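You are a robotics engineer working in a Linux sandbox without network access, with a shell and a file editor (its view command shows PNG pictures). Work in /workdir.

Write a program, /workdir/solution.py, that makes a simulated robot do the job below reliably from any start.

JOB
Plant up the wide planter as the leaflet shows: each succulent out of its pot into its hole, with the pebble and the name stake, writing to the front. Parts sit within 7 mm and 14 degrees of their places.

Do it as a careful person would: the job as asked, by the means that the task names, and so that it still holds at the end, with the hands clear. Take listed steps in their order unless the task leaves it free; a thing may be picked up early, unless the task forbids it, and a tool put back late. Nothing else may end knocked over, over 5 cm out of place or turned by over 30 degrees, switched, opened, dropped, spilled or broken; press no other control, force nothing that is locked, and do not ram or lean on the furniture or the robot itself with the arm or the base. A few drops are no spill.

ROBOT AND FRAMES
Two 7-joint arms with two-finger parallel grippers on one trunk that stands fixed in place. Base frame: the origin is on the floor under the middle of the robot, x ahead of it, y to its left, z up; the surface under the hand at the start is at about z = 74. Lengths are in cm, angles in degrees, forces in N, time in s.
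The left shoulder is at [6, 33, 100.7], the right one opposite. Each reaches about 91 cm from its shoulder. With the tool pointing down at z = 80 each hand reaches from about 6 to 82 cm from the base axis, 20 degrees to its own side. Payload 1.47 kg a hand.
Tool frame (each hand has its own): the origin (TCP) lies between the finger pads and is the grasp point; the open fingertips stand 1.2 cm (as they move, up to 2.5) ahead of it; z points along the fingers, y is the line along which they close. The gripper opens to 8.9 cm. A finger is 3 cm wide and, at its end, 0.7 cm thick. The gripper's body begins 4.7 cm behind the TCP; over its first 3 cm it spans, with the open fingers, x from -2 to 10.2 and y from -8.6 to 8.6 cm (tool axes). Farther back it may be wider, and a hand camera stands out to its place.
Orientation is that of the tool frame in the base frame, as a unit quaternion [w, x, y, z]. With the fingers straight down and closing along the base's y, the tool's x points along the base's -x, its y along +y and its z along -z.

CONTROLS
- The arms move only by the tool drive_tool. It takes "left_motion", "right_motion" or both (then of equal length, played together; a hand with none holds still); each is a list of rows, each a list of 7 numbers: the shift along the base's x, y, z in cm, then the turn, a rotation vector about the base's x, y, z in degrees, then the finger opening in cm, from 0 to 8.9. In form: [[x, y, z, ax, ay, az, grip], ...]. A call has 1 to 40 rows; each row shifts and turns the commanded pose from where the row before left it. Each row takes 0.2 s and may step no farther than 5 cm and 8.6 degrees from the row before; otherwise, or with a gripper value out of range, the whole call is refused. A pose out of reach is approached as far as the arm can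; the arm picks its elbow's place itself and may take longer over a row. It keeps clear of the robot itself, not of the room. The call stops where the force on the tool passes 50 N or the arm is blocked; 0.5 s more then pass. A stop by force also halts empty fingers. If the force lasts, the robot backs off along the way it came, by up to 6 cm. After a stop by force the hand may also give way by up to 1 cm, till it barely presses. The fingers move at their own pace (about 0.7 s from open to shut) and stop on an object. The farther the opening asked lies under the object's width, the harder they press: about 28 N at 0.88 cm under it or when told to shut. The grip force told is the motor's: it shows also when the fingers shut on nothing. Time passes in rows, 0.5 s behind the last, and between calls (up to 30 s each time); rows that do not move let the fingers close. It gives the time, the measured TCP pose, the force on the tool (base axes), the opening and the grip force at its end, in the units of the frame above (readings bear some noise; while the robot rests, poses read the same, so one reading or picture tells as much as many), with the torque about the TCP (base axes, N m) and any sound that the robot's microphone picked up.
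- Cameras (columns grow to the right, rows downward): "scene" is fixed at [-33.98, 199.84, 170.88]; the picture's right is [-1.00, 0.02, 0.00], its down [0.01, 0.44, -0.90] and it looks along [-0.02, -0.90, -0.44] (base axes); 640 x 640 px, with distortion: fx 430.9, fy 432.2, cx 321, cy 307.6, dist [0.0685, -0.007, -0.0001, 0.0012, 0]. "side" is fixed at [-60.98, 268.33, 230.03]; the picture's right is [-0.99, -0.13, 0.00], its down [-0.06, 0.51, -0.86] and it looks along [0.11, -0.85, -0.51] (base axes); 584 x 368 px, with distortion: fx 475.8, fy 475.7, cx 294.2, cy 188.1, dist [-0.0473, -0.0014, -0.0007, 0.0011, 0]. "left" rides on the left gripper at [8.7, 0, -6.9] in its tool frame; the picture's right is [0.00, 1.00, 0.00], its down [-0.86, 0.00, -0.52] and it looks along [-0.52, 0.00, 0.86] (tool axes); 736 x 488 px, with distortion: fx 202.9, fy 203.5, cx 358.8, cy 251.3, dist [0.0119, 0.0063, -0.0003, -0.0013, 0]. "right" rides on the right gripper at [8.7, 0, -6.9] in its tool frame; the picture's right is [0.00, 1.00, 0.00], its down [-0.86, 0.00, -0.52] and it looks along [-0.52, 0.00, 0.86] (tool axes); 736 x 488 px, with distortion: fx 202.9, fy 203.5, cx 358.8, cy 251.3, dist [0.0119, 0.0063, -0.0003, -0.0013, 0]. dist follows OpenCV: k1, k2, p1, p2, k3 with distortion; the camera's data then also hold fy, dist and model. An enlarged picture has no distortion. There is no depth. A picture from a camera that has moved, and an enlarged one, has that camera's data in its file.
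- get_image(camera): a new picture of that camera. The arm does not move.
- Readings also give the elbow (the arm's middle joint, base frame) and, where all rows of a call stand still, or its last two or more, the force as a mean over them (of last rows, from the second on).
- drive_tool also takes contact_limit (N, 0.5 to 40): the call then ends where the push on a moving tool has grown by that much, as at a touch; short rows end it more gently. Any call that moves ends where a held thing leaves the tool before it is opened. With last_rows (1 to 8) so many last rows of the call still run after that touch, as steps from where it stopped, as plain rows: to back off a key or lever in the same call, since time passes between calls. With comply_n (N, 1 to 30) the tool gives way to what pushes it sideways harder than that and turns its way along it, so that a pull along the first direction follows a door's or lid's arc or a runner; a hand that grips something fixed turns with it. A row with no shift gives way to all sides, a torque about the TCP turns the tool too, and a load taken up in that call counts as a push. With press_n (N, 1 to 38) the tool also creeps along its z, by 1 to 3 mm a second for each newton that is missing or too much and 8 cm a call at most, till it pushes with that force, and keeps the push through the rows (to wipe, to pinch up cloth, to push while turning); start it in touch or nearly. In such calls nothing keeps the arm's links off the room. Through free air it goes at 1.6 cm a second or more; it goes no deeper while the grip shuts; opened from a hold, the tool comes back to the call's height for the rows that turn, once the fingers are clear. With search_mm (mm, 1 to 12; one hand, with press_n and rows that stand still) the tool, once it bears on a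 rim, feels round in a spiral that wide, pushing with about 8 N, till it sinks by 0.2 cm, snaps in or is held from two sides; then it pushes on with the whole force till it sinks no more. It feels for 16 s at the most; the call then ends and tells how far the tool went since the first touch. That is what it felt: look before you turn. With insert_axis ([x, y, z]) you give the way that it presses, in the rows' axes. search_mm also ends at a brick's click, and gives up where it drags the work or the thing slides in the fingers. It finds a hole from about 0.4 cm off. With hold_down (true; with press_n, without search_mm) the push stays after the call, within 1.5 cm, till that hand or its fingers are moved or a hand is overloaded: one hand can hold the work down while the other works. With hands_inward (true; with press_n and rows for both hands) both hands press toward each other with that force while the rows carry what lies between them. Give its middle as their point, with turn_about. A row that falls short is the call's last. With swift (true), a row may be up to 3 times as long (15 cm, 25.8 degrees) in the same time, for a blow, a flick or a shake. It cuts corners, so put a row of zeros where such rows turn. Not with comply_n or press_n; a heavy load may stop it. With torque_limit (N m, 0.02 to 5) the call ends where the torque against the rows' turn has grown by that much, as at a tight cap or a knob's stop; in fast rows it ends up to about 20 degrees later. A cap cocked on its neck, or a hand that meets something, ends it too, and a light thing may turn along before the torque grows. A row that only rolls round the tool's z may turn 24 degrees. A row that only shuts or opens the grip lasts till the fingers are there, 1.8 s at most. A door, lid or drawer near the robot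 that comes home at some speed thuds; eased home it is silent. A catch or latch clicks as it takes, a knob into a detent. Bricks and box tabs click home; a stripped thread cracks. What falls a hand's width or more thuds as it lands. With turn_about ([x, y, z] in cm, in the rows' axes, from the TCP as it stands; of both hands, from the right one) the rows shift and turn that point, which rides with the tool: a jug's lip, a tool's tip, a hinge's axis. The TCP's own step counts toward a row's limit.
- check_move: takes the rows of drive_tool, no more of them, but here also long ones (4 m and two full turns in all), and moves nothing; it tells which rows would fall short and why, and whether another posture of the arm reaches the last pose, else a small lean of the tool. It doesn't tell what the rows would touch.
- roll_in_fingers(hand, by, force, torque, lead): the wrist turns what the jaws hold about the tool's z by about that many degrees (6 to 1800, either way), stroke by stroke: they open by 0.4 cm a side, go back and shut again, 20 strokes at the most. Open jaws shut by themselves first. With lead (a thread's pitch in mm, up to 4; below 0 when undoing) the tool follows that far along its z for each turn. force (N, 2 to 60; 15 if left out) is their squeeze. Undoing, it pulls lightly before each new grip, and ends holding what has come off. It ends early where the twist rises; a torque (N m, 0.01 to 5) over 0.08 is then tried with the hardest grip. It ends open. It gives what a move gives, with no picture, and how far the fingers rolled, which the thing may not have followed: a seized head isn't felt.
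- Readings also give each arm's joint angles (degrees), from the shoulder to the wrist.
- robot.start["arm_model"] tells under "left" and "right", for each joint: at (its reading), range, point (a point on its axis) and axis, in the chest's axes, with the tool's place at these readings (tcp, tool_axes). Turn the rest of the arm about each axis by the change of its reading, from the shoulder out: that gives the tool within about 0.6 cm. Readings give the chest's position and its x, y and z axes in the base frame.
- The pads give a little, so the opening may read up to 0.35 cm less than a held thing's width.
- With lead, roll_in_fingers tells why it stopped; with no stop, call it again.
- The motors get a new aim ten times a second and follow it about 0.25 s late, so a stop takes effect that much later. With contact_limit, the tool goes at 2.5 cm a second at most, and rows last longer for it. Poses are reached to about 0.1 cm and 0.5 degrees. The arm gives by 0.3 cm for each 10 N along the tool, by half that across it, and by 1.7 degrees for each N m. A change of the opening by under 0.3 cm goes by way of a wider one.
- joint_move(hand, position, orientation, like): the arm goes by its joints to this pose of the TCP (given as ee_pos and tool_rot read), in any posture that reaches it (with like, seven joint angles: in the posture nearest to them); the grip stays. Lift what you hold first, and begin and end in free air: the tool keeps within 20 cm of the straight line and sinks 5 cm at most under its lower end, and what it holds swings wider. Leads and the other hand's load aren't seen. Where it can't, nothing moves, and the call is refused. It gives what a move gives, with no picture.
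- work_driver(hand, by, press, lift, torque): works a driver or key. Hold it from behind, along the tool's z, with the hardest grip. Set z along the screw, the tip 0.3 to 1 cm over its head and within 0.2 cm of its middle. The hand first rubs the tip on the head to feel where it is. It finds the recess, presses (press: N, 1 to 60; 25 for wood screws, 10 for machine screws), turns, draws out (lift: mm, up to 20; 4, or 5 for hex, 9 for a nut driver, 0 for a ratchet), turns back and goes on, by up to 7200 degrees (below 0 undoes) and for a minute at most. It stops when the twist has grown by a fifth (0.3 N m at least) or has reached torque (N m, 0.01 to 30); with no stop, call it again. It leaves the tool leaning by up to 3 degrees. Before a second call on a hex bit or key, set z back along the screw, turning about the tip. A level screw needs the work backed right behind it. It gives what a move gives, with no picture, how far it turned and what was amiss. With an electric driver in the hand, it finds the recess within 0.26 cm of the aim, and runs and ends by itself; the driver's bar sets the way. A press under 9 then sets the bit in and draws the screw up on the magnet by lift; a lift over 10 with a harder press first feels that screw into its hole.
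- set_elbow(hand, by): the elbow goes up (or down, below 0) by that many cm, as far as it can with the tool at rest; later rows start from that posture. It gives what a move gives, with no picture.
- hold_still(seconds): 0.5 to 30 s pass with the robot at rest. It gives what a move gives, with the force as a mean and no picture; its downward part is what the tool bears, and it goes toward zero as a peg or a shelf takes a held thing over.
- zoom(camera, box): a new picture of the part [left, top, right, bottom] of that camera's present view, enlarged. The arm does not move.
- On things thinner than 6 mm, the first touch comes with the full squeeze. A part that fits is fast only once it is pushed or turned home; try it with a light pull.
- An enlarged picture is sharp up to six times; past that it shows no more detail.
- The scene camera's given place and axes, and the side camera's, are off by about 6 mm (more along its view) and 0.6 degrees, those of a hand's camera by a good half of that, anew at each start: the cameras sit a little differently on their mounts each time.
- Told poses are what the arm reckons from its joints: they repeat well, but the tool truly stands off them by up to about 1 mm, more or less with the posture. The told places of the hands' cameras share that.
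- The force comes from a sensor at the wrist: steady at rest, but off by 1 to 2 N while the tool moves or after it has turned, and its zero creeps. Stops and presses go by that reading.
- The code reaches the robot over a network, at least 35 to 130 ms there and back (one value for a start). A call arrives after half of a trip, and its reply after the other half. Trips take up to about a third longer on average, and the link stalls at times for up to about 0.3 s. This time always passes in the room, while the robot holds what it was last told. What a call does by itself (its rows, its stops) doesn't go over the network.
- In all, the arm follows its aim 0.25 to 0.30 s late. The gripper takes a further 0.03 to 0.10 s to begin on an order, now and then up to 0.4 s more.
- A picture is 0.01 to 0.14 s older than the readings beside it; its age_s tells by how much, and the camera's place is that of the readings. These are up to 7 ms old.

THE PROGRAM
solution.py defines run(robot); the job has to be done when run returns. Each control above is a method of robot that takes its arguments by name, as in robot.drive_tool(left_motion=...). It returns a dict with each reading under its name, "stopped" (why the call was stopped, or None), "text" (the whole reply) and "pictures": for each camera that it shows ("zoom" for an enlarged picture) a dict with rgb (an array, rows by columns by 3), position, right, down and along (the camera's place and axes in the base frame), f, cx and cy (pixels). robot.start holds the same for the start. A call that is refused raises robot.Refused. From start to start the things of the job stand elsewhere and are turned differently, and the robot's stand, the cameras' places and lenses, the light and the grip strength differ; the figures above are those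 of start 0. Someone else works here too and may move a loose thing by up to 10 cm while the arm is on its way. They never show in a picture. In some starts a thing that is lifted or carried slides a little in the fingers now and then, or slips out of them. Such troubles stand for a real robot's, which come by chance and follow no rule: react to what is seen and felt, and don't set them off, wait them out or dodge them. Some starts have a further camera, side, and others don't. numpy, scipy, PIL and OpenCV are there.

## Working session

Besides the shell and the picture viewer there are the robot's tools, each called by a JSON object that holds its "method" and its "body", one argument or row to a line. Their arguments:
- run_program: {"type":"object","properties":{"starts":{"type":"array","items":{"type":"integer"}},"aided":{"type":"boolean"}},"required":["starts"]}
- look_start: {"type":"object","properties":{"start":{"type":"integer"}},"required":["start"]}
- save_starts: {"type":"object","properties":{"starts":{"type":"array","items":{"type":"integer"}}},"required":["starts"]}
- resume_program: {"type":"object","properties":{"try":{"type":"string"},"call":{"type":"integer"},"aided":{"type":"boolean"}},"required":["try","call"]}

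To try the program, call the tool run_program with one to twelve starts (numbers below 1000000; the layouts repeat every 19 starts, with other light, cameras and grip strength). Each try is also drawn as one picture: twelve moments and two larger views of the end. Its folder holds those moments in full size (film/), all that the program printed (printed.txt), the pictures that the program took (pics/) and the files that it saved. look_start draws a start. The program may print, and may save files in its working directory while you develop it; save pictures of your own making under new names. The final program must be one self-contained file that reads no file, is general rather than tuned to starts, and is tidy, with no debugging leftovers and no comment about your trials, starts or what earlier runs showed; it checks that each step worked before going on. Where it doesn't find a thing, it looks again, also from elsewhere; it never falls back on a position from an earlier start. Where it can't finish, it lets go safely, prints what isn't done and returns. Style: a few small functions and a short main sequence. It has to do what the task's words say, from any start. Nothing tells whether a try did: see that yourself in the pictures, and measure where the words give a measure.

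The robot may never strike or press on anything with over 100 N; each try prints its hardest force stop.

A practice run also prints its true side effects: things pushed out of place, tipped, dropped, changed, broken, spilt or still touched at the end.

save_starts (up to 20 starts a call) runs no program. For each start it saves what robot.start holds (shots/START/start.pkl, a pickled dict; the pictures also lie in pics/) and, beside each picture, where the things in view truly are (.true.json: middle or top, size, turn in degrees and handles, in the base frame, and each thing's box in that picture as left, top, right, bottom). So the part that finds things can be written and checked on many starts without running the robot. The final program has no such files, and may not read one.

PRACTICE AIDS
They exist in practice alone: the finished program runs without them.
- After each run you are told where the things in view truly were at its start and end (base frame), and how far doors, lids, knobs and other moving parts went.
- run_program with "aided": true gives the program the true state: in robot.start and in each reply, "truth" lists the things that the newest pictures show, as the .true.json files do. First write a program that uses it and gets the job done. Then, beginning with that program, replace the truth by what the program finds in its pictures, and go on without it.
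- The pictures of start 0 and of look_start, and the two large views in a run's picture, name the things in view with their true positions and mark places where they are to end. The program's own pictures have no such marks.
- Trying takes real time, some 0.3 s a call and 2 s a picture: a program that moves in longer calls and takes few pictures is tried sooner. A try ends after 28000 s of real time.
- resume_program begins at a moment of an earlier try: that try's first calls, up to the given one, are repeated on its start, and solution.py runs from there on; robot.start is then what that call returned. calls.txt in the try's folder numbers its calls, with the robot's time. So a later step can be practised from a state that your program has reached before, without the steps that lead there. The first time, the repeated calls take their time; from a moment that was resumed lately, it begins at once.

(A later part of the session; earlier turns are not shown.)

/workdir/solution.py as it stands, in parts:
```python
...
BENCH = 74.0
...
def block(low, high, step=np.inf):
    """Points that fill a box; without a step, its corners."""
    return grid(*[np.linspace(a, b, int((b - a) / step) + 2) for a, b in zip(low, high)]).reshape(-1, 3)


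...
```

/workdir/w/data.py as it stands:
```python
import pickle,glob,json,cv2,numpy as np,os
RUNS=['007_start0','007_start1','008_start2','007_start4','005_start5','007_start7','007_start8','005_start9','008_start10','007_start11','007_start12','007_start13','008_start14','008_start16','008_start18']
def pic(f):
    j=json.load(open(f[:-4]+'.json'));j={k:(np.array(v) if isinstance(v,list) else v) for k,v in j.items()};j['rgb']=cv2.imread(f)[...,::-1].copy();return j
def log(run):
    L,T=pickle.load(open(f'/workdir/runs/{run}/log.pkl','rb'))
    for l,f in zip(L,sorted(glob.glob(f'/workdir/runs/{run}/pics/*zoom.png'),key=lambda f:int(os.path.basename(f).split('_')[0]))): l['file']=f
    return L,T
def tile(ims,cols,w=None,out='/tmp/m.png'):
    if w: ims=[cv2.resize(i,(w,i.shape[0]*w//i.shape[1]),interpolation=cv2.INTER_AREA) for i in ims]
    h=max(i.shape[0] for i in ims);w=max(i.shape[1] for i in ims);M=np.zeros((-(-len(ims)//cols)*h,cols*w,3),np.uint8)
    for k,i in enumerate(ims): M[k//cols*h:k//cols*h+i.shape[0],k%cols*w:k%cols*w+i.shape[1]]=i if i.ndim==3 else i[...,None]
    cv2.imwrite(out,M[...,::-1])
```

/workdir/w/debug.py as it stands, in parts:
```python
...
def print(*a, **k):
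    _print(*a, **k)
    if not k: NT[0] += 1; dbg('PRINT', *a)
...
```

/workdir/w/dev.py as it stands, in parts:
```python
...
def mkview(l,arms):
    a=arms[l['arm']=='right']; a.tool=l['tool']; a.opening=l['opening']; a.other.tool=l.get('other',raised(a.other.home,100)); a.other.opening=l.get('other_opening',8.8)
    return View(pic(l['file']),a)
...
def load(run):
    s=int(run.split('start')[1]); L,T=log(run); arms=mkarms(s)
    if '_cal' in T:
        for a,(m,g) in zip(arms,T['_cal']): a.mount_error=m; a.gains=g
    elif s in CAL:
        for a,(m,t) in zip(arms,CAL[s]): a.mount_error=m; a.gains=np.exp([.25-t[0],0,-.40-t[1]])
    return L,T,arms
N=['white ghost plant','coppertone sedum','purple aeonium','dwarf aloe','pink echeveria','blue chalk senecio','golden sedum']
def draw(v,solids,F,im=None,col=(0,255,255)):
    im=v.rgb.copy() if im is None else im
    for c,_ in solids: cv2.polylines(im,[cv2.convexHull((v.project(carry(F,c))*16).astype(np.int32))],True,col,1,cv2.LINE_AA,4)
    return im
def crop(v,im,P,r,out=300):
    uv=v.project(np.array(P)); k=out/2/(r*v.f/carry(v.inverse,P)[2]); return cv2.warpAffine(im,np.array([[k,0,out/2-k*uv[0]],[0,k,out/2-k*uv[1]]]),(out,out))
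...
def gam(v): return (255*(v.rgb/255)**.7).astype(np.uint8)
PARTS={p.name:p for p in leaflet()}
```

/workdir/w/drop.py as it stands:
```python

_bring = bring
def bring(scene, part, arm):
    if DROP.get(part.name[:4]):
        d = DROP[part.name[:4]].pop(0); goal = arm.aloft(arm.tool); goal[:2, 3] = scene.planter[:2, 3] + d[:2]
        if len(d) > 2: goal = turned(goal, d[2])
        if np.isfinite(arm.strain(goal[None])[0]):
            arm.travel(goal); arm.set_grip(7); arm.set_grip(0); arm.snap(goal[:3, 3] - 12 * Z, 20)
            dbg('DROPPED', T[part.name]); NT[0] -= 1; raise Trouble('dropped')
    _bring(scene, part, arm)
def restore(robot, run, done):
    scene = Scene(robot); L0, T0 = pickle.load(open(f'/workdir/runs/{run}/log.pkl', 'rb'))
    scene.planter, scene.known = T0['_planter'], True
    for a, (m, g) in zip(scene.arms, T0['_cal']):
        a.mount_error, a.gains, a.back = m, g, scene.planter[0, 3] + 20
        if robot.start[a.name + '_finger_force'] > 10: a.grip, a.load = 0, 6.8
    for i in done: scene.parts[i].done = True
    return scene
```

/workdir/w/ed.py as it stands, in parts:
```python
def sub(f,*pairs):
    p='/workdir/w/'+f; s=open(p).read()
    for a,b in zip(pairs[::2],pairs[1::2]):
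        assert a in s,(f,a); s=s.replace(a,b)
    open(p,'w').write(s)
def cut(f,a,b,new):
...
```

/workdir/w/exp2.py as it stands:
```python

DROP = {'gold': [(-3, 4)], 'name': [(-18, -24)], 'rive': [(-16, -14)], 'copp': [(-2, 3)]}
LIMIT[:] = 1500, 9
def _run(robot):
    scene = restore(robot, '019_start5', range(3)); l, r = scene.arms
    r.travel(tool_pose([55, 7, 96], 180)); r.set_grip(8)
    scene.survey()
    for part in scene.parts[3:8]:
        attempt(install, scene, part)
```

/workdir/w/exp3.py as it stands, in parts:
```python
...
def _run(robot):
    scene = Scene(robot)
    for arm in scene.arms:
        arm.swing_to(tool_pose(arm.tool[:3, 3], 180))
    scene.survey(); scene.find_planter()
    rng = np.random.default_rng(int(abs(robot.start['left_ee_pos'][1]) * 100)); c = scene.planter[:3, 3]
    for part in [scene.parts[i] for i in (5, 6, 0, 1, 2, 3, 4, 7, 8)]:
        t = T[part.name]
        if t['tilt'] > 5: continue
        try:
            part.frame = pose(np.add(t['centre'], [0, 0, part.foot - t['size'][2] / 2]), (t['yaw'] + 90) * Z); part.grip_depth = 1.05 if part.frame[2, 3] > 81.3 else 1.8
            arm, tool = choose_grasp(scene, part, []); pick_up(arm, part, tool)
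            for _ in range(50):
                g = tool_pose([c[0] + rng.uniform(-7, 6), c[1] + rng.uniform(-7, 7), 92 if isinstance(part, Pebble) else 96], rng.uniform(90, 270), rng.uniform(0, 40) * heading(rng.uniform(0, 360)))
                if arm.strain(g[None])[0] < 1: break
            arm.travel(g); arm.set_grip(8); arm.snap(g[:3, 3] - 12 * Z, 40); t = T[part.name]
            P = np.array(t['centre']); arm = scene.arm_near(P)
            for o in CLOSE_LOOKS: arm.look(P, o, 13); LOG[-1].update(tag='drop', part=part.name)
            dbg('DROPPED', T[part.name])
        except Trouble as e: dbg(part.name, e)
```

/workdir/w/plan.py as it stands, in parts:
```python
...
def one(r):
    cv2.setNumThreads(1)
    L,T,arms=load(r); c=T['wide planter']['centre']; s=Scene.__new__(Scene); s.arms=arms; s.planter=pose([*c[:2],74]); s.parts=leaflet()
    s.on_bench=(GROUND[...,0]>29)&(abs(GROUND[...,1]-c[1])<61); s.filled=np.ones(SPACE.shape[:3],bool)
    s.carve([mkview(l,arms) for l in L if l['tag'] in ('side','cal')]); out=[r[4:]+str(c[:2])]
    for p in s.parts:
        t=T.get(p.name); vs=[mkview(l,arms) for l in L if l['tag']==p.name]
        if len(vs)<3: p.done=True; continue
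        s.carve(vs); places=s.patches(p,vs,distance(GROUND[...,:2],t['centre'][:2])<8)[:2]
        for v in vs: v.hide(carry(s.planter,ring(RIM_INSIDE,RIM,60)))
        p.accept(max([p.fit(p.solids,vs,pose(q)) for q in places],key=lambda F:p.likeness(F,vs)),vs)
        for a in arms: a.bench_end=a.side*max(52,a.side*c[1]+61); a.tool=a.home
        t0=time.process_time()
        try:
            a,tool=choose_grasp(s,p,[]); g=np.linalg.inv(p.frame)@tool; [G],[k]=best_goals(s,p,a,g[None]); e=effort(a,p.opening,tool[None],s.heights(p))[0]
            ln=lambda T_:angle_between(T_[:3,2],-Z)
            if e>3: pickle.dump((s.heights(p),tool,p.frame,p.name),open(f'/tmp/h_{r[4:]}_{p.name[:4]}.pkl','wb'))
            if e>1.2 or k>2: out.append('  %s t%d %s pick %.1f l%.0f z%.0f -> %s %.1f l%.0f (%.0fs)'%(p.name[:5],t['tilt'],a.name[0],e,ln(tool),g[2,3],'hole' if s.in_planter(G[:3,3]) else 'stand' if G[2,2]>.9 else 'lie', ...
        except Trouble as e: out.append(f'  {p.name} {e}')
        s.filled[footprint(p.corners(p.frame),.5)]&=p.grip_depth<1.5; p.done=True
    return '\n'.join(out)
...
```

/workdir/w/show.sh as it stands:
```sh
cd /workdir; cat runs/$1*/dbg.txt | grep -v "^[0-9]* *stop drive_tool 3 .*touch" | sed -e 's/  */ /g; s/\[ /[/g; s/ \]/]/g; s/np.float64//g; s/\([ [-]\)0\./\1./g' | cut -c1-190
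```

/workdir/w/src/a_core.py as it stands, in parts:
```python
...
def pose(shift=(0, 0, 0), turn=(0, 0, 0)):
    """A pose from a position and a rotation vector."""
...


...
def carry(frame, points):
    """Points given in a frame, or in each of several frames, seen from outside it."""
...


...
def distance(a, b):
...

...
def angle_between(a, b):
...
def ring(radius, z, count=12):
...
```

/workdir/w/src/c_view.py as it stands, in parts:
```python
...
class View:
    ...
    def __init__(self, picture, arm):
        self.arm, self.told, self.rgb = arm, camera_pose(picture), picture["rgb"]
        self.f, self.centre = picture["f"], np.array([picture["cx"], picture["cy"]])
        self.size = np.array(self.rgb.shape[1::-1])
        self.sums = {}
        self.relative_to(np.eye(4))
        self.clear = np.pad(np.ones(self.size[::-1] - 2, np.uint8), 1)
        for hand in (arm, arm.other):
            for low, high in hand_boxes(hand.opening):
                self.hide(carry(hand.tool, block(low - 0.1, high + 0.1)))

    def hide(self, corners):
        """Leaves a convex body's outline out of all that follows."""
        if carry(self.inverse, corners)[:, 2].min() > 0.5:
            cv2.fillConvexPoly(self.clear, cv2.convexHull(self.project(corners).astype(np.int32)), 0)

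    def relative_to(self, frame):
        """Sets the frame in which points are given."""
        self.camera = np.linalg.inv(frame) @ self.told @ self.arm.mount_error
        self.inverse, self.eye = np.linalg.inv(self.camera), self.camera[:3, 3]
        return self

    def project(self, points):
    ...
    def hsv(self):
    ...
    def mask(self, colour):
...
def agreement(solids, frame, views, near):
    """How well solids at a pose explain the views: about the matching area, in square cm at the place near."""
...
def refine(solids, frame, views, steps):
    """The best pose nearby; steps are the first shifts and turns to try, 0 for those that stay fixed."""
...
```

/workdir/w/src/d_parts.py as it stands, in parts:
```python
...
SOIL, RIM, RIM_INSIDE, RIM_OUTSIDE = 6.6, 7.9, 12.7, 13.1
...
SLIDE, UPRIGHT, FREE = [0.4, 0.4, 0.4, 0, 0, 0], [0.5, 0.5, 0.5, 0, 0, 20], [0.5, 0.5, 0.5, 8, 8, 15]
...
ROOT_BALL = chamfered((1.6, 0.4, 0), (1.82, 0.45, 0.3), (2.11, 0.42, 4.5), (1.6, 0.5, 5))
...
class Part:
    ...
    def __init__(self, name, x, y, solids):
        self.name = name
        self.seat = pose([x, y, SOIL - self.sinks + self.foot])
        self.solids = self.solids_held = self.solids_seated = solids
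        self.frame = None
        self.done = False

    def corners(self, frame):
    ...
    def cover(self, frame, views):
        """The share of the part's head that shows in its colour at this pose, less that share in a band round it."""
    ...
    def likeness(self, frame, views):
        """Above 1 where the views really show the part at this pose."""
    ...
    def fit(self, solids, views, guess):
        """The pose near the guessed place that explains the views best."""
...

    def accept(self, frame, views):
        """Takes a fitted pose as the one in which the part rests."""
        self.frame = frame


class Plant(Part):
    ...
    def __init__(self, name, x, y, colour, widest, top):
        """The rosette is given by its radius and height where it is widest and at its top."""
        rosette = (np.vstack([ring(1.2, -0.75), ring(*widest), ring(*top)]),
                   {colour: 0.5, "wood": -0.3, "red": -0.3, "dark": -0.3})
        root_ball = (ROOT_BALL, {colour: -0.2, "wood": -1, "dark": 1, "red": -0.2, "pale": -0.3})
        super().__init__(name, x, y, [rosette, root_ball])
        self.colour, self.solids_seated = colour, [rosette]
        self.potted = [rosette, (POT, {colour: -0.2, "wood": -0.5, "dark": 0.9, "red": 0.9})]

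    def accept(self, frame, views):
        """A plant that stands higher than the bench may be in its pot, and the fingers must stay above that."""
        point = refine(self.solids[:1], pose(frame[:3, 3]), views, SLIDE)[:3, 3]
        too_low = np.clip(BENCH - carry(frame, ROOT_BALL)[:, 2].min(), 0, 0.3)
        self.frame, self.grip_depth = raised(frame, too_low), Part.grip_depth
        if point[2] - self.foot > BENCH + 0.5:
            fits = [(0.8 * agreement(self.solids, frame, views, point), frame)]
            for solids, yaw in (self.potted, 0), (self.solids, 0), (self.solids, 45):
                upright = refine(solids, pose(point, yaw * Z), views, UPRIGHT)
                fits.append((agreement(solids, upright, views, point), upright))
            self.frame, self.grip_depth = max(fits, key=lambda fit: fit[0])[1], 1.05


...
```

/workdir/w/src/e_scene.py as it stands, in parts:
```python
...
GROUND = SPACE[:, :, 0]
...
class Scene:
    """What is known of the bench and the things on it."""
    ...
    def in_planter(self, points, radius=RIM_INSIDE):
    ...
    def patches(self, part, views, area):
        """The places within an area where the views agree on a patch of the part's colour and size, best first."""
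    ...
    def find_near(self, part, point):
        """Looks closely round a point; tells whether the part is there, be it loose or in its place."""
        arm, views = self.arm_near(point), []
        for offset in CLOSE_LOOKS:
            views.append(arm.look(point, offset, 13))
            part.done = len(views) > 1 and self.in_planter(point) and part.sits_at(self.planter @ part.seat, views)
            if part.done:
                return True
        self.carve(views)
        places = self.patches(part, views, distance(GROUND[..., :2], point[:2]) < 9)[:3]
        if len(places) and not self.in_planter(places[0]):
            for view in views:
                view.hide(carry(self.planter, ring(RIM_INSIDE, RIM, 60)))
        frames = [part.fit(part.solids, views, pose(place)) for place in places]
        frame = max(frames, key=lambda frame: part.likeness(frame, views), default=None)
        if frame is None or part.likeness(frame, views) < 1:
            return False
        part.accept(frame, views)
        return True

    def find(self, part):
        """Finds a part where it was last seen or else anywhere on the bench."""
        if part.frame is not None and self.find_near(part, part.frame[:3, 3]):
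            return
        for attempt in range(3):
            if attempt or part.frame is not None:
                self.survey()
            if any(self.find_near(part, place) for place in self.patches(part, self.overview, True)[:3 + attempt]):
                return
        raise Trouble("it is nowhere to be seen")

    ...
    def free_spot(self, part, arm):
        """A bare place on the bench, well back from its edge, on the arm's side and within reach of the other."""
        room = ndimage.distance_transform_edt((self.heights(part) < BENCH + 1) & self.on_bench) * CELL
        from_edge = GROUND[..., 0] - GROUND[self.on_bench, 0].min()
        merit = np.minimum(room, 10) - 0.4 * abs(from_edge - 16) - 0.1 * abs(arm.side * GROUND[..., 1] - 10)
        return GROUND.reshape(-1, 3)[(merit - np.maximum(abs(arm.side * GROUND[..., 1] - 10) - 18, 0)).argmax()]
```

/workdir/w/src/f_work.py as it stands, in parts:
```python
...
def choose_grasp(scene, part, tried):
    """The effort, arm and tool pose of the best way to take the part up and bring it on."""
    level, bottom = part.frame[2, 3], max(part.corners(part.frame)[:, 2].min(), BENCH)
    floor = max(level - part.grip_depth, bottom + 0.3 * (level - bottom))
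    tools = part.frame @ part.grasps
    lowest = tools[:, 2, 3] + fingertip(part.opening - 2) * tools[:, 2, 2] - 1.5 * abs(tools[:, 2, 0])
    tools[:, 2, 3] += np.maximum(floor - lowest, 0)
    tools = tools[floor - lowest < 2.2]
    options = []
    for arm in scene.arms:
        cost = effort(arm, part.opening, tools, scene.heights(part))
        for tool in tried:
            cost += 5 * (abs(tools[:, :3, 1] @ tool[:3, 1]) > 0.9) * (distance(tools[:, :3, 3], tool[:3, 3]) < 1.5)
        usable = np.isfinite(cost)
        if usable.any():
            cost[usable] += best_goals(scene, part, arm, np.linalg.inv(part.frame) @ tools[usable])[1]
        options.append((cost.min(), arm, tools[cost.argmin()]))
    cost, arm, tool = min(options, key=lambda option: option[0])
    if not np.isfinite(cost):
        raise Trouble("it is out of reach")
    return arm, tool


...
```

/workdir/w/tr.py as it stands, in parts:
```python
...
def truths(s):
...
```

View /tmp/m.png

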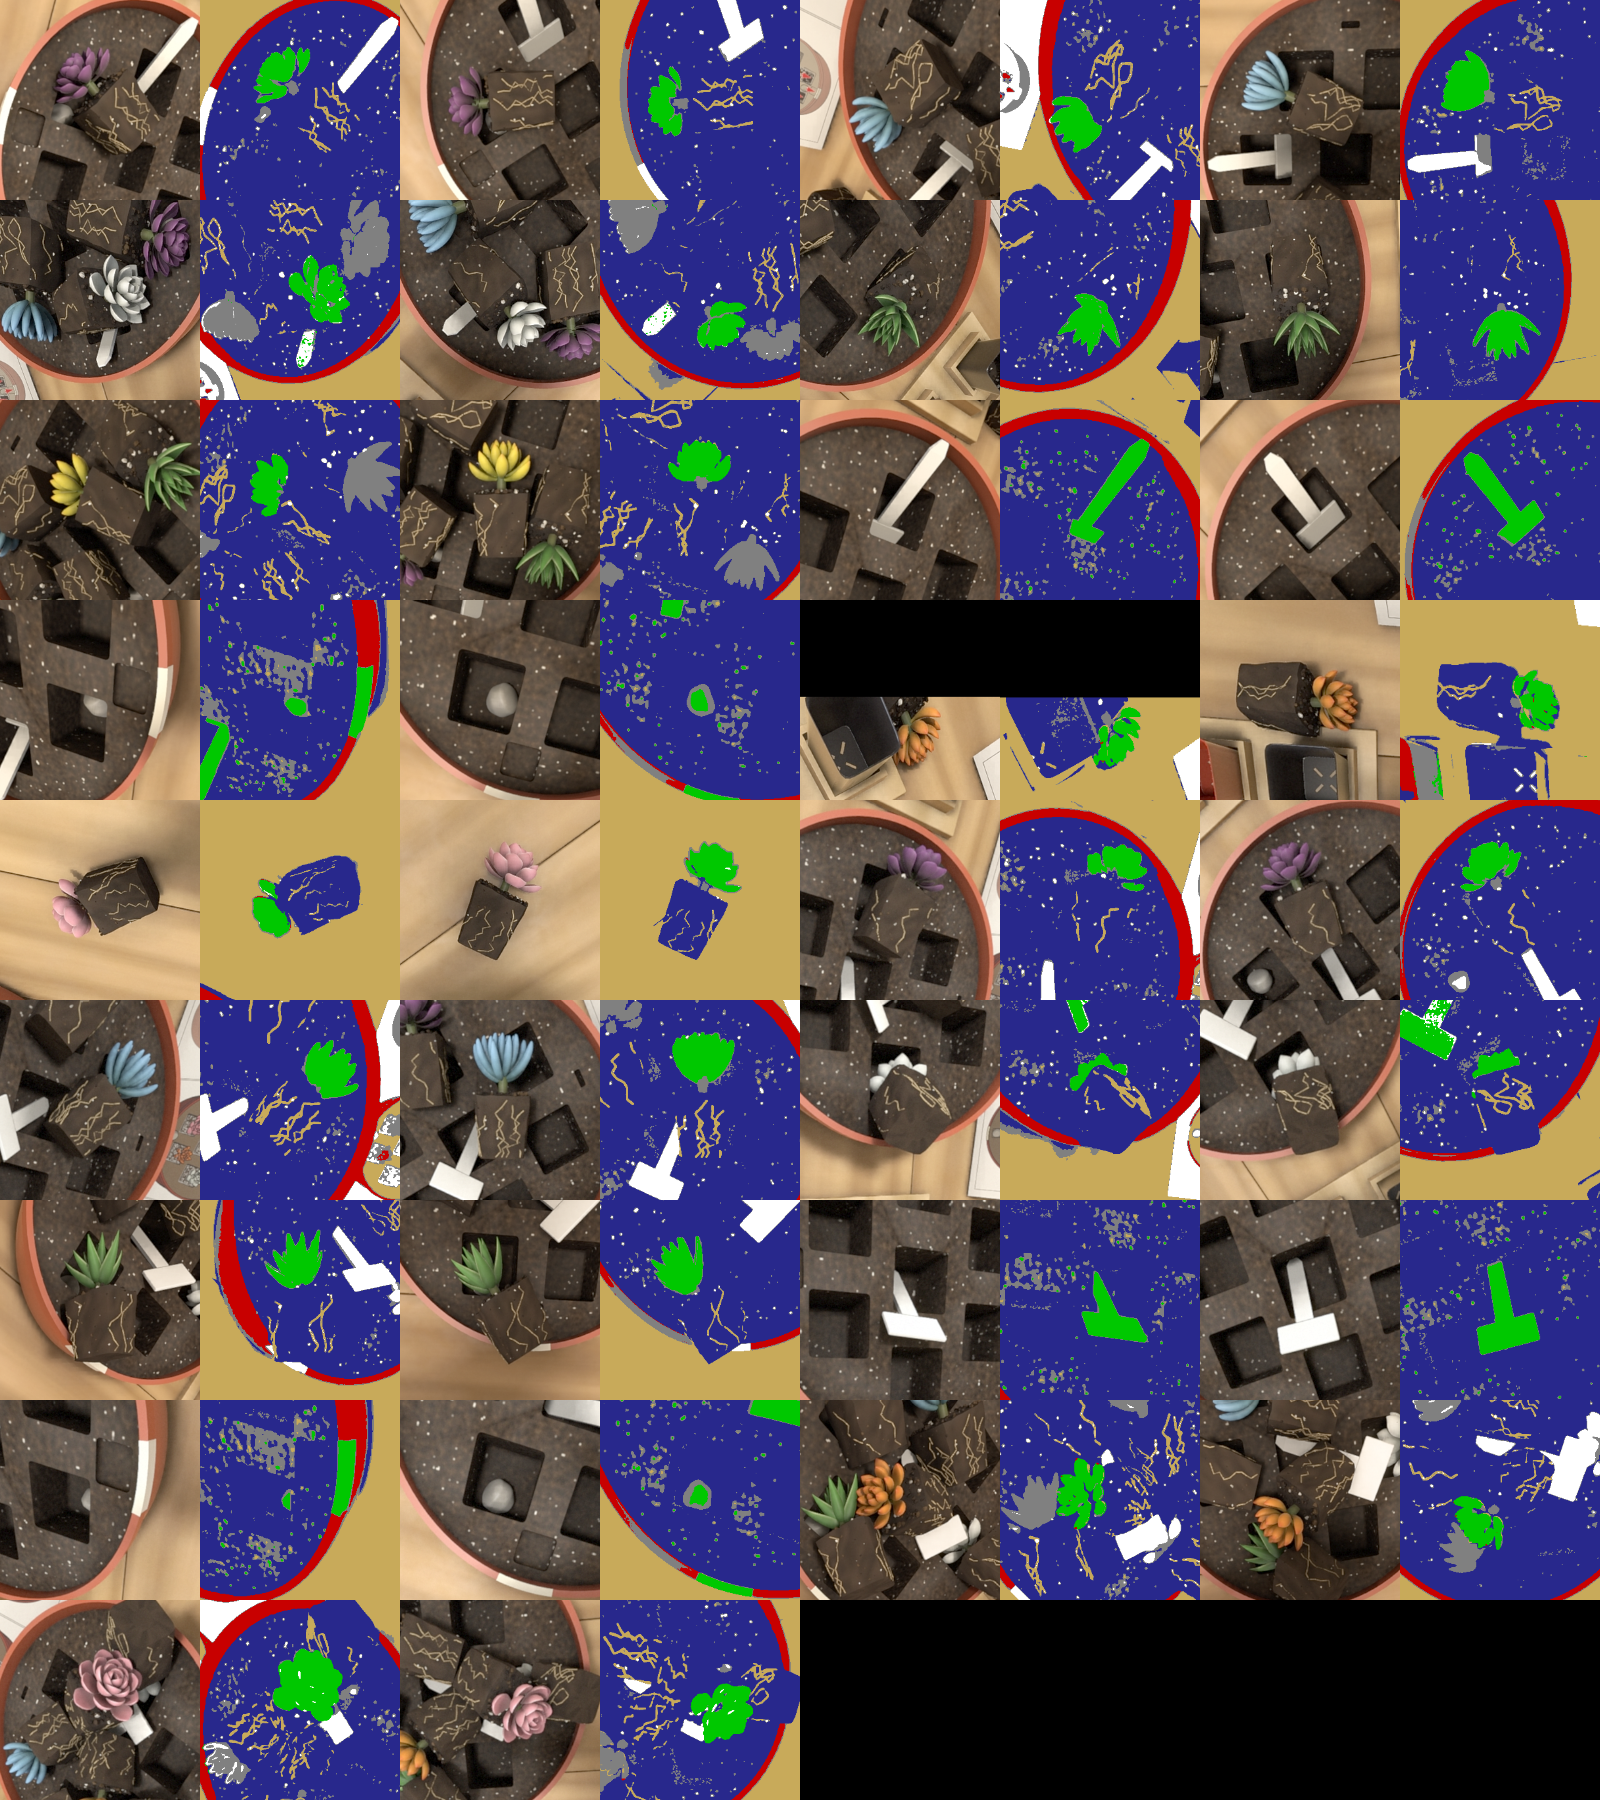

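```bash
cd /workdir; sh w/show.sh 017 | grep -E "stop|gripped|PRINT|slid|PURPLE" | cut -c1-150 | head -30; cd w; cat > t.py <<'E'
from dev import *
from multiprocessing import Pool
def cases():
    for r in ('023_start4','023_start10'):
        L,T,arms=load(r)
        for n in N:
            ls=[l for l in L if l['tag']=='drop' and l['part']==n]
            if ls and distance(ls[-1]['T'][n]['centre'][:2],T['_planter'][:2,3])<13: yield r,n,ls
    L,T,arms=load('022_start5'); yield '022_start5','dwarf aloe',L[6:10]
    L,T,arms=load('019_start5')
    for n in N[:3]: yield '019_start5',n,L[126:130]
def one(c):
    cv2.setNumThreads(1)
    r,n,ls=c; L,T,arms=load(r); vs=[mkview(l,arms) for l in ls]; p=PARTS[n]; t=ls[-1]['T'][n]
    s=Scene.__new__(Scene); s.planter=T['_planter']; s.parts=[]; s.on_bench=np.ones(GROUND.shape[:2],bool)
    q=s.patches(p,vs,distance(GROUND[...,:2],t['centre'][:2])<7)[0]
    for v in vs:
        m=cv2.fillConvexPoly(0*v.clear,cv2.convexHull(v.project(carry(s.planter,ring(RIM_INSIDE,RIM,60))).astype(np.int32)),1)
        v.hsv[(m==0)&(v.mask('wood')>0)]=(10,.8,.8)
    head=p.solids[:1]; H=refine(head,pose(q),vs,SLIDE)
    sol=[head[0],(ROOT_BALL,{p.colour:-.2,'wood':W,'pale':-Pl,'red':-.3,'any':-A})]
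    F=p.fit(sol,vs,H); e=carry(F,[0,0,t['size'][2]/2-p.foot])-t['centre']
    return '%s %s err %s %.1f tilt %.0f/%d agree %.1f cover %.2f'%(r[4:],n[:5],e,distance(e,0),angle_between(F[:3,2],Z),t['tilt'],agreement(sol,F,vs,F[:3,3]),p.cover(F,vs)),crop(vs[2],draw(vs[2],sol,F,gam(vs[2])),t['centre'],8,200)
W,Pl,A=map(float,sys.argv[1:4])
R=Pool(2).map(one,list(cases())); print('\n'.join(r[0] for r in R)); tile([r[1] for r in R],8)
E
OMP_NUM_THREADS=1 python t.py 2 1 .03
```

```text
 like 5.1 like 5.118 PURPLE [71.2 40.4 80.8] err [.01 .15 -.07] tilt 2/0 yaw 1 1.8
 cover .62 19 gripped 5.0
20 stop drive_tool None [41.06, -7.99, 97.08] : the held thing left the tool 
20 PRINT purple aeonium: the left hand was stopped on its way
24 PURPLE not at [41.06 -7.99 79.] 1.8
 like 9.5 like 9.534 PURPLE [38.5 8.2 76.4] err [.09 -.04 -.16] tilt 85/86 yaw 1 1.8
 cover .48 35 gripped 5.18
36 stop drive_tool 6 [37.46, -5.99, 87.79] ): the held thing left the tool 
36 PRINT purple aeonium: the right hand was stopped on its way
 like 7.9 like 7.940 PURPLE [30.9 -10.4 76.4] err [-.31 -.12 -.09] tilt 85/84 yaw 1 1.8
 cover .32 41 gripped 5.0
41 stop drive_tool None [30.95, -9.79, 85.1] ): the held thing left the tool 
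41 PRINT purple aeonium: the right hand was stopped on its way
 like 6.8 like 6.845 PURPLE [30.6 -10.3 76.4] err [-.28 -.12 -.12] tilt 86/84 yaw -0 1.8
 cover .33 46 gripped 5.0
49 slid [.25 .32 -.14] [-9. -2. 2.] 5.0
 cover .63 57 gripped 4.54
60 slid [-.09 -.01 .] [-3. -1. -1.] 4.43
 cover .46 68 gripped 4.75
71 slid [.18 .13 .08] [-. . -1.] 4.75
 cover .65 97 stop drive_tool 4 [48.97, 20.46, 81.45] ): touch 
97 PRINT dwarf aloe: the fingers met something
 cover .65 102 stop drive_tool 4 [48.88, 20.47, 81.41] ): touch 
102 PRINT dwarf aloe: the fingers met something
 cover .66 107 stop drive_tool 4 [48.93, 20.46, 81.52] ): touch 
107 PRINT dwarf aloe: the fingers met something
 cover .61 112 stop drive_tool 4 [49.36, 20.46, 83.49] : touch 
112 PRINT dwarf aloe: the fingers met something
start4 white err [-2.47 -2.7   0.85] 3.8 tilt 81/70 agree 6.6 cover 0.53
start4 purpl err [-0.02 -0.28  0.48] 0.6 tilt 94/98 agree 9.1 cover 0.60
start4 dwarf err [0.21 0.17 0.76] 0.8 tilt 73/58 agree 4.3 cover 0.75
start4 blue  err [0.01 0.03 0.44] 0.4 tilt 94/89 agree 13.1 cover 0.85
start4 golde err [4.15 3.26 0.53] 5.3 tilt 91/86 agree 11.8 cover 0.64
start10 white err [0.5  8.13 0.57] 8.2 tilt 109/140 agree 9.8 cover 0.42
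start10 coppe err [ 0.21 -0.03  0.52] 0.6 tilt 72/70 agree 7.4 cover 0.71
start10 purpl err [ 0.16 -0.12 -0.1 ] 0.2 tilt 86/86 agree 5.7 cover 0.67
start10 dwarf err [ 0.05  0.03 -0.04] 0.1 tilt 98/101 agree 6.3 cover 0.71
start10 pink  err [0.14 0.99 1.34] 1.7 tilt 85/51 agree 8.8 cover 0.67
start10 blue  err [0.14 0.11 0.23] 0.3 tilt 90/86 agree 12.2 cover 0.83
start5 dwarf err [-0.38  0.04  1.68] 1.7 tilt 92/57 agree 4.8 cover 0.73
start5 white err [1.04 0.92 0.28] 1.4 tilt 32/0 agree 5.9 cover 0.81
start5 coppe err [0.06 1.09 0.35] 1.1 tilt 28/0 agree 4.5 cover 0.77
start5 purpl err [ 0.41  0.66 -0.23] 0.8 tilt 11/0 agree 6.6 cover 0.80
```

View /tmp/m.png

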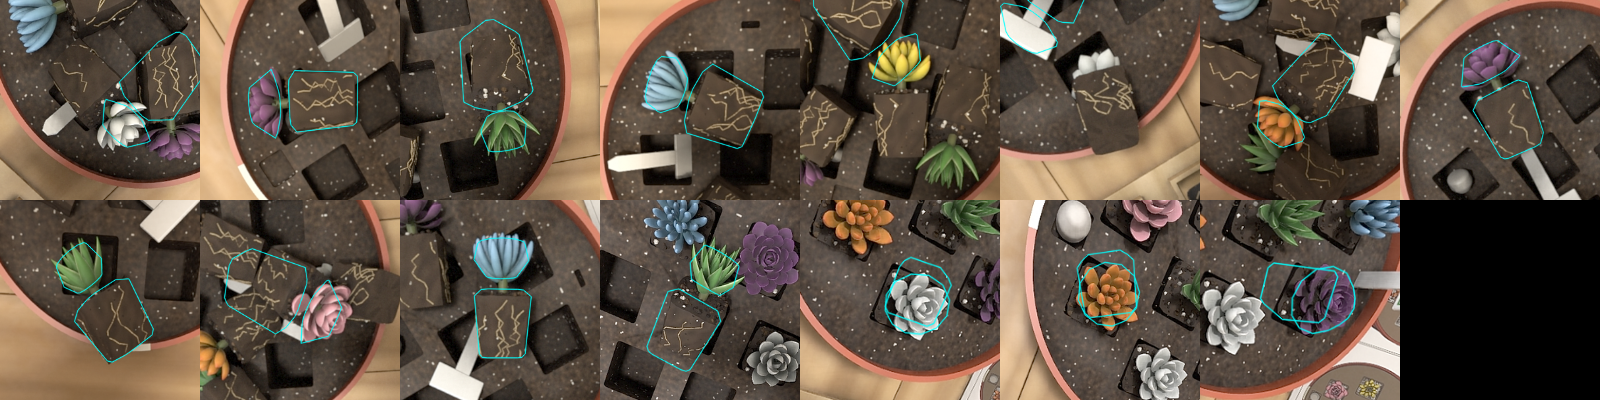

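```bash
cd /workdir/w; for a in "2 0.3 .1" "3 0 .2" "1 0 .06"; do echo $a; OMP_NUM_THREADS=1 python t.py $a | sed 's/err.*\]//' | grep -v -E "start4 (white|golde)|start10 white" | paste - -; done
```

```text
2 0.3 .1
start4 purpl  0.5 tilt 94/98 agree 7.4 cover 0.60	start4 dwarf  0.1 tilt 61/58 agree 2.9 cover 0.75
start4 blue   0.1 tilt 89/89 agree 11.5 cover 0.85	start10 coppe  0.8 tilt 78/70 agree 6.0 cover 0.70
start10 purpl  0.3 tilt 82/86 agree 3.9 cover 0.68	start10 dwarf  0.1 tilt 96/101 agree 4.5 cover 0.71
start10 pink   1.7 tilt 85/51 agree 7.5 cover 0.68	start10 blue   0.2 tilt 88/86 agree 10.6 cover 0.83
start5 dwarf  0.4 tilt 60/57 agree 3.5 cover 0.72	start5 white  0.9 tilt 21/0 agree 4.9 cover 0.81
start5 coppe  0.6 tilt 17/0 agree 3.6 cover 0.77	start5 purpl  0.7 tilt 9/0 agree 5.6 cover 0.80
3 0 .2
start4 purpl  0.6 tilt 97/98 agree 8.4 cover 0.60	start4 dwarf  0.1 tilt 59/58 agree 1.6 cover 0.75
start4 blue   0.1 tilt 88/89 agree 13.3 cover 0.85	start10 coppe  0.8 tilt 82/70 agree 6.6 cover 0.69
start10 purpl  0.4 tilt 81/86 agree 2.6 cover 0.68	start10 dwarf  0.4 tilt 93/101 agree 3.4 cover 0.70
start10 pink   1.9 tilt 88/51 agree 8.1 cover 0.65	start10 blue   0.2 tilt 86/86 agree 11.7 cover 0.83
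start5 dwarf  0.3 tilt 58/57 agree 2.4 cover 0.72	start5 white  0.8 tilt 14/0 agree 3.7 cover 0.79
start5 coppe  0.3 tilt 3/0 agree 2.8 cover 0.76	start5 purpl  0.9 tilt 16/0 agree 4.6 cover 0.78
1 0 .06
start4 purpl  0.5 tilt 93/98 agree 5.0 cover 0.60	start4 dwarf  4.2 tilt 40/58 agree 2.6 cover 0.76
start4 blue   0.2 tilt 89/89 agree 8.2 cover 0.86	start10 coppe  0.8 tilt 79/70 agree 4.6 cover 0.71
start10 purpl  0.4 tilt 82/86 agree 3.8 cover 0.69	start10 dwarf  0.1 tilt 98/101 agree 4.0 cover 0.71
start10 pink   1.3 tilt 80/51 agree 5.9 cover 0.73	start10 blue   0.2 tilt 90/86 agree 8.1 cover 0.84
start5 dwarf  1.2 tilt 77/57 agree 3.4 cover 0.72	start5 white  1.1 tilt 25/0 agree 5.6 cover 0.82
start5 coppe  1.4 tilt 33/0 agree 4.2 cover 0.76	start5 purpl  0.4 tilt 2/0 agree 6.2 cover 0.80
```

```bash
cd /workdir/w; python - <<'E'
from ed import *
cut('src/c_view.py','    def hide(self','    def relative_to','''    def outline(self, corners):
        """The pixels that a convex body covers."""
        covered = np.zeros_like(self.clear)
        if carry(self.inverse, corners)[:, 2].min() > 0.5:
            cv2.fillConvexPoly(covered, cv2.convexHull(self.project(corners).astype(np.int32)), 1)
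        return covered

''')
sub('src/c_view.py','self.hide(carry(hand.tool, block(low - 0.1, high + 0.1)))','self.clear &= ~self.outline(carry(hand.tool, block(low - 0.1, high + 0.1)))')
cut('src/e_scene.py','        places = self.patches(part, views, distance','    def find(self','''        places = self.patches(part, views, distance(GROUND[..., :2], point[:2]) < 9)[:3]
        return len(places) > 0 and self.identify(part, views, places)

    def identify(self, part, views, places):
        """Fits the part at the likely places and takes the best fit, if that is good."""
        on_soil = self.in_planter(places[0])
        solids = part.solids_on_soil if on_soil else part.solids
        for view in views:  # soil looks like a root ball, and wood like its roots
            mouth = view.outline(carry(self.planter, ring(RIM_INSIDE, RIM, 60)))
            view.clear &= mouth | ~view.mask("wood") if on_soil else ~mouth
        frames = [part.fit(solids, views, pose(place)) for place in places if self.in_planter(place) == on_soil]
        frame = max(frames, key=lambda frame: part.likeness(frame, views))
        if part.likeness(frame, views) < 1:
            return False
        part.accept(frame, views, on_soil)
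        return True

''')
sub('src/d_parts.py','self.solids = self.solids_held = self.solids_seated = solids','self.solids = self.solids_held = self.solids_on_soil = self.solids_seated = solids',
'def accept(self, frame, views):','def accept(self, frame, views, on_soil):',
'        if point[2] - self.foot > BENCH + 0.5:','        if point[2] - self.foot > BENCH + 0.5 and not on_soil:',
'''        self.potted =''','''        self.solids_on_soil = [rosette, (ROOT_BALL, {colour: -0.2, "wood": 2.5, "red": -0.3, "any": -0.12})]
        self.potted =''')
sub('src/f_work.py','''    level, bottom = part.frame[2, 3], max(part.corners(part.frame)[:, 2].min(), BENCH)
''','''    ground = BENCH + SOIL * scene.in_planter(part.frame[:3, 3])
    level, bottom = part.frame[2, 3], max(part.corners(part.frame)[:, 2].min(), ground)
''')
sub('src/e_scene.py','np.minimum(room, 10) - 0.4 * abs(from_edge - 16)','np.minimum(room, 8) - 0.5 * abs(from_edge - 16)')
sub('plan.py','''        for v in vs: v.hide(carry(s.planter,ring(RIM_INSIDE,RIM,60)))
        p.accept(max([p.fit(p.solids,vs,pose(q)) for q in places],key=lambda F:p.likeness(F,vs)),vs)
''','''        assert s.identify(p,vs,places)
''')
sub('exp2.py','1500, 9','1200, 5')
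E
cd ..; sh w/build.sh; cat w/drop.py w/exp2.py >> solution.py
```

```text
 1062 total
```

{"method": "resume_program", "body": {
  "try": "019_start5",
  "call": 166,
  "aided": true
}}

```text
start 5: the program crashed; ended at 910 s after 307 calls; force stops 0; side effects: bowl right is still touched; picture: runs/024_start5/film.png
truly, at the start (base frame, cm): white ghost plant middle [63.8, 41.4, 79.4], turned -88.0 degrees; coppertone sedum middle [45.2, 35.2, 78.2], turned -56.0 degrees; purple aeonium middle [71.3, 40.3, 78.2], turned 112.0 degrees; dwarf aloe middle [49.9, 22.5, 76.2], turned -107.0 degrees; pink echeveria middle [44.5, -36.7, 76.2], turned 30.0 degrees; blue chalk senecio middle [61.3, -37.0, 78.5], turned -104.0 degrees; golden sedum middle [55.6, -7.5, 78.6], turned 98.0 degrees; name stake middle [55.2, -29.5, 79.7], turned -90.0 degrees; river pebble middle [55.9, -24.4, 76.0], turned 167.0 degrees; dwarf aloe nursery pot middle [55.3, 31.9, 77.8], turned -88.0 degrees; golden sedum nursery pot middle [55.0, -14.5, 77.8], turned -90.0 degrees; wide planter middle [59.5, 8.5, 77.9], turned -90.0 degrees; purple aeonium nursery pot middle [54.9, 40.9, 77.8], turned -88.0 degrees; three-pot board middle [59.5, -21.5, 75.7], turned -90.0 degrees; pink echeveria nursery pot middle [64.0, -14.5, 77.8], turned -90.0 degrees; blue chalk senecio nursery pot middle [64.0, -23.5, 77.8], turned -90.0 degrees
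truly, at the end (base frame, cm): white ghost plant middle [59.2, 1.1, 80.4], turned 2.0 degrees; coppertone sedum middle [45.2, 35.2, 78.2], turned -56.0 degrees; purple aeonium middle [65.9, 4.8, 80.4], turned 88.0 degrees; dwarf aloe middle [59.3, 8.5, 80.8], turned -89.0 degrees; pink echeveria middle [44.5, -36.7, 76.2], turned 30.0 degrees; blue chalk senecio middle [66.0, 12.2, 80.7], turned 0.0 degrees; golden sedum middle [59.5, 15.9, 80.4], turned -88.0 degrees; name stake middle [46.8, -16.2, 74.6], turned -87.0 degrees; river pebble middle [55.9, -24.4, 76.0], turned 167.0 degrees; golden sedum nursery pot middle [55.0, -14.5, 77.8], turned -90.0 degrees; three-pot board middle [59.5, -21.5, 75.7], turned -90.0 degrees; pink echeveria nursery pot middle [64.0, -14.5, 77.8], turned -90.0 degrees; blue chalk senecio nursery pot middle [64.0, -23.5, 77.8], turned -90.0 degrees; wide planter middle [59.5, 8.5, 77.9], turned -90.0 degrees; waterer parts board middle [56.0, -21.0, 40.8], turned -90.0 degrees; planting leaflet middle [84.5, 11.3, 87.3], turned -91.0 degrees
dwarf aloe: the fingers met something
golden sedum: dropped
name stake: the fingers met something
name stake: dropped
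name stake: the fingers met something
name stake: the fingers met something
name stake: the fingers met something
name stake: the fingers met something
Traceback (most recent call last):
  File "solution.py", line 1137, in run
    try: _run(P())
         ~~~~^^^^^
  File "solution.py", line 1169, in _run
    attempt(install, scene, part)
    ~~~~~~~^^^^^^^^^^^^^^^^^^^^^^
  File "solution.py", line 1044, in attempt
    step(*arguments)
    ~~~~^^^^^^^^^^^^
  File "solution.py", line 1028, in install
    scene.find(part)
    ~~~~~~~~~~^^^^^^
  File "solution.py", line 814, in find
    if part.frame is not None and self.find_near(part, part.frame[:3, 3]):
                                  ~~~~~~~~~~~~~~^^^^^^^^^^^^^^^^^^^^^^^^^
  File "solution.py", line 1078, in g
    try: r = f(*a, **k)
             ~^^^^^^^^^
  File "solution.py", line 790, in find_near
    views.append(arm.look(point, offset, 13))
                 ~~~~~~~~^^^^^^^^^^^^^^^^^^^
  File "solution.py", line 341, in look
    self.other.park()
    ~~~~~~~~~~~~~~~^^
  File "solution.py", line 312, in park
    self.travel(self.home)
    ~~~~~~~~~~~^^^^^^^^^^^
  File "solution.py", line 297, in travel
    self.rise()
    ~~~~~~~~~^^
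  File "solution.py", line 292, in rise
    if not self.is_at(self.aloft(self.tool)) and not self.move(self.aloft(self.tool), 1.5):
                                                     ~~~~~~~~~^^^^^^^^^^^^^^^^^^^^^^^^^^^^
  File "solution.py", line 274, in move
    return self.drive(rows, **options) and self.is_at(goal)
           ~~~~~~~~~~^^^^^^^^^^^^^^^^^
  File "solution.py", line 266, in drive
    if self.read(self.robot.drive_tool(**{self.name + "_motion": motion}, **options))["stopped"]:
                 ~~~~~~~~~~~~~~~~~~~~~^^^^^^^^^^^^^^^^^^^^^^^^^^^^^^^^^^^^^^^^^^^^^^
  File "solution.py", line 1121, in f
    if time.time() - t0 > LIMIT[0] or NT[0] > LIMIT[1]: raise SystemError('abort')
                                                        ^^^^^^^^^^^^^^^^^^^^^^^^^^
SystemError: abort
```

```bash
cd /workdir; sh w/show.sh 024 | grep -v -E "seated.*False|rim" 
```

```text
6 survey ends [(78.0), (-52.5)] [array([.99, 1. , .96]), array([1.01, 1. , .94])]
 like 8.0 like 8.010 DWARF [63.2 8.4 84.3] err [.05 -. .37] tilt 57/56 yaw 24 1.8
10 grasp left [63.3 8.4 85.1 -2.3 7.1 . 180.3] [7.9]
 cover .59 11 stop drive_tool 4 [63.28, 8.44, 87.36] : touch 
11 PRINT dwarf aloe: the fingers met something
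 like 8.6 like 8.615 DWARF [63.3 8.4 84.4] err [.04 .05 .65] tilt 63/56 yaw -3 1.8
15 grasp left [58.3 8.3 85. -1.7 -7.3 . 180.4] [.97]
 cover .73 16 gripped 4.11
19 held 14.3 [41.6 12.4 84.] err [.04 .03 -.01] tilt 64/64 yaw -10
19 slid [-.3 -.17 .3] [2. 6. 3.] 4.11
19 goal [37.7 6.3 77.4 63.6 4.4 -. 271.4] [8.11]
 like 5.2 like 5.223 DWARF [37.6 9.8 80.8] err [.06 -.06 .01] tilt 0/0 yaw -0 1.8
23 grasp left [37.5 9.8 81.6 -.3 -.3 . 184.7] [.]
 cover .59 24 gripped 4.84
24 goal [59.5 8.5 83.8 . -.1 . 179.7] [.23]
25 insert True [-.02 -.02 .07] [1. . .]
27 seated dwarf True [-.07 .02 .34] [.8] [76.2, 85.4]
 like 5.1 like 5.131 GOLDEN [55.4 -6.6 81.] err [-. .1 -.03] tilt 18/18 yaw -1 1.8
31 grasp left [55.4 -6.4 81.9 -17.7 -3.4 . 82.] [.76]
 cover .73 32 gripped 4.37
32 gripped .0
33 DROPPED {'name': 'golden sedum', 'centre': [54.4, 18.7, 82.8], 'size': [4.6, 4.5, 8.4], 'yaw': 119.0, 'tilt': 86, 'foot_top_z': [80.2, 85.4]}
33 PRINT golden sedum: dropped
 like 1.4 like 1.437 GOLDEN [53. 20.7 82.9] err [-.17 -.24 .36] tilt 97/86 yaw -40 1.05
37 grasp left [52.8 21.2 84.5 -34.6 -13. . 299.5] [1.65]
 cover .72 38 gripped 4.32
38 goal [57.8 15.9 83.3 .1 -60. . 180.] [3.95]
38 REFUSED joint_move it found no way there; nothing moved
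39 insert False [-.01 .06 4.84] [-.3 -.2 -.6]
42 held 12.9 [38.2 9.9 84.1] err [.08 .06 -.21] tilt 53/51 yaw 0
42 slid [.02 .35 -.09] [-8. -7. 6.] 4.32
42 goal [59. 17.5 83.4 -52.3 -10.9 . 91.1] [4.81]
43 insert True [.04 .03 .33] [-.3 -.1 .1]
45 seated golden True [.12 -.13 .12] [.82] [76.2, 84.6]
 like 2.0 like 1.8 like .0 like 2.049 writing -.0540
49 NAME S [80. -8.4 83.6] err [25.32 24.7 4.56] tilt 100/3 yaw -178 1.8
49 grasp right [79.5 -8.9 84.3 45.6 -44.6 . 274.2] [23.16]
 cover .32 50 stop drive_tool 4 [79.49, -8.84, 90.0] ): touch 
50 PRINT name stake: the fingers met something
 like .0 like .0 like .054 NAME S not at [79.97 -8.35 83.63] 1.8
60 survey ends [(78.0), (-52.5)] [array([.99, 1. , .96]), array([1.01, 1. , .95])]
 like .0 like 1.5 like 1.564 writing .0221
64 NAME S [55.4 -29.6 83.4] err [-.04 -.07 .02] tilt 3/3 yaw -0 1.8
64 grasp right [55. -29.5 84.4 -.5 -26.7 . 179.8] [1.71]
 cover .92 65 gripped 4.39
65 gripped .0
66 DROPPED {'name': 'name stake', 'centre': [46.8, -16.2, 74.6], 'size': [4.4, .3, 9.6], 'yaw': -87.0, 'tilt': 83, 'foot_top_z': [73.9, 75.3]}
66 PRINT name stake: dropped
 like 1.2 like 6.4 like 6.470 writing .2756
70 NAME S [50.4 -16. 75.1] err [.01 -.05 .08] tilt 84/83 yaw -2 1.8
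70 grasp left [50.3 -16. 76.9 .1 -6.3 . 3.3] [8.57]
 cover .81 71 stop drive_tool 3 [50.34, -16.06, 77.14] : touch 
71 PRINT name stake: the fingers met something
 like 5.3 like 1.2 like .1 like 5.375 writing .2598
75 NAME S [50.4 -16. 75.1] err [-.02 -.03 .09] tilt 83/83 yaw -6 1.8
75 grasp left [50.3 -16. 76.9 -.3 -6.9 . 183.2] [.16]
 cover .63 76 stop drive_tool 3 [50.19, -16.06, 77.14] : touch 
76 PRINT name stake: the fingers met something
 like 5.3 like 1.2 like .1 like 5.380 writing .2613
80 NAME S [50.4 -16. 75.1] err [-.01 -.05 .1] tilt 83/83 yaw -7 1.8
80 grasp left [50.3 -16. 76.9 -.5 -6.6 . 183.4] [.16]
 cover .63 81 stop drive_tool 3 [50.34, -16.1, 77.18] : touch 
81 PRINT name stake: the fingers met something
 like 5.3 like 1.2 like .1 like 5.385 writing .2602
85 NAME S [50.4 -16. 75.1] err [-.02 -.05 .09] tilt 83/83 yaw -5 1.8
85 grasp left [50.3 -16. 76.9 -.2 -6.8 . 183.3] [.15]
 cover .64 86 stop drive_tool 3 [50.31, -16.11, 77.15] : touch 
86 PRINT name stake: the fingers met something
86 real 695 cpu 90 {'drive_tool': (53, array([96., 445.])), 'joint_move': (130, array([292., 348.])), 'zoom': (86, array([111., .])), 'drive_toolc': (35, array([109., 118.]))}
86 elbow {'drive_tool': ((-51.7), 66, array([30., -30., 2., 151., -21., 38., 46.])), 'q3': 9.4, 'joint_move': ((-52.6), 17, array([22., -38., -1., 149., 26., 53., 89.]))}
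```

```bash
cd /workdir/w; cat > t2.py <<'E'
from tr import *
kit=('pot','board','planter','sedum','aloe','plant','aeonium','echeveria','senecio','stake','pebble')
for s in range(19):
    T=truths(s); c=T.get('wide planter',{'centre':[0,0]})['centre']
    print(s,c[:2],[(n,t['centre'],t['size'],t['yaw'],t['tilt'],t['foot_top_z']) for n,t in T.items() if ('leaflet' in n or not any(k in n for k in kit)) and t['foot_top_z'][1]>73 and 20<t['centre'][0]<110 and abs(t['centre'][1])<80])
E
python t2.py
```

```text
Traceback (most recent call last):
  File "/workdir/w/t2.py", line 5, in <module>
    print(s,c[:2],[(n,t['centre'],t['size'],t['yaw'],t['tilt'],t['foot_top_z']) for n,t in T.items() if ('leaflet' in n or not any(k in n for k in kit)) and t['foot_top_z'][1]>73 and 20<t['centre'][0]<110 and abs(t['centre'][1])<80])
                                                                                                                                                             ~^^^^^^^^^^^^^^
KeyError: 'foot_top_z'
```

```bash
cd /workdir/w; sed -i "s/and t\['foot_top_z'\]\[1\]>73/and t.get('foot_top_z',[0,0])[1]>73/" t2.py; python t2.py | sed 's/\.0\b//g' | cut -c1-420
```

```text
0 [59.5, -6.5] [('planting leaflet', [86.8, -3.4, 87.3], [42, 19.3, 26.5], -90, 0, [74, 100.5])]
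1 [59.5, 3.5] [('planting leaflet', [85.9, 6.8, 87.3], [42, 19.3, 26.5], -91, 0, [74, 100.5])]
2 [59.5, 3.5] [('planting leaflet', [86.2, 3, 87.3], [42, 19.3, 26.5], -93, 0, [74, 100.5])]
3 [0, 0] []
4 [64.5, -1.5] [('planting leaflet', [91.4, -4.1, 87.3], [42, 19.3, 26.5], -89, 0, [74, 100.5])]
5 [59.5, 8.5] [('planting leaflet', [84.4, 11.3, 87.3], [42, 19.3, 26.5], -91, 0, [74, 100.5])]
6 [0, 0] []
7 [59.5, 3.5] [('planting leaflet', [85.7, -1.8, 87.3], [42, 19.3, 26.5], -90, 0, [74, 100.5])]
8 [64.5, -6.5] [('planting leaflet', [91, -12, 87.3], [42, 19.3, 26.5], -88, 0, [74, 100.5])]
9 [69.5, -11.5] [('planting leaflet', [95.6, -13.3, 87.3], [42, 19.3, 26.5], -89, 0, [74, 100.5])]
10 [59.5, -6.5] [('planting leaflet', [84.6, -4.8, 87.3], [42, 19.3, 26.5], -91, 0, [74, 100.5])]
11 [64.5, -6.5] [('planting leaflet', [90.9, -7.5, 87.3], [42, 19.3, 26.5], -92, 0, [74, 100.5])]
12 [69.5, -1.5] [('planting leaflet', [94.3, -0.8, 87.3], [42, 19.3, 26.5], -92, 0, [74, 100.5])]
13 [59.5, 8.5] [('planting leaflet', [85.6, 19.3, 87.3], [42, 19.3, 26.5], -90, 0, [74, 100.5])]
14 [69.5, -6.5] [('planting leaflet', [94.4, -8.7, 87.3], [42, 19.3, 26.5], -92, 0, [74, 100.5])]
15 [0, 0] []
16 [64.5, 3.5] [('planting leaflet', [90.4, 2.1, 87.3], [42, 19.3, 26.5], -86, 0, [74, 100.5])]
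17 [64.5, 3.5] []
18 [59.5, -6.5] [('planting leaflet', [87, -5.8, 87.3], [42, 19.3, 26.5], -89, 0, [74, 100.5])]
```

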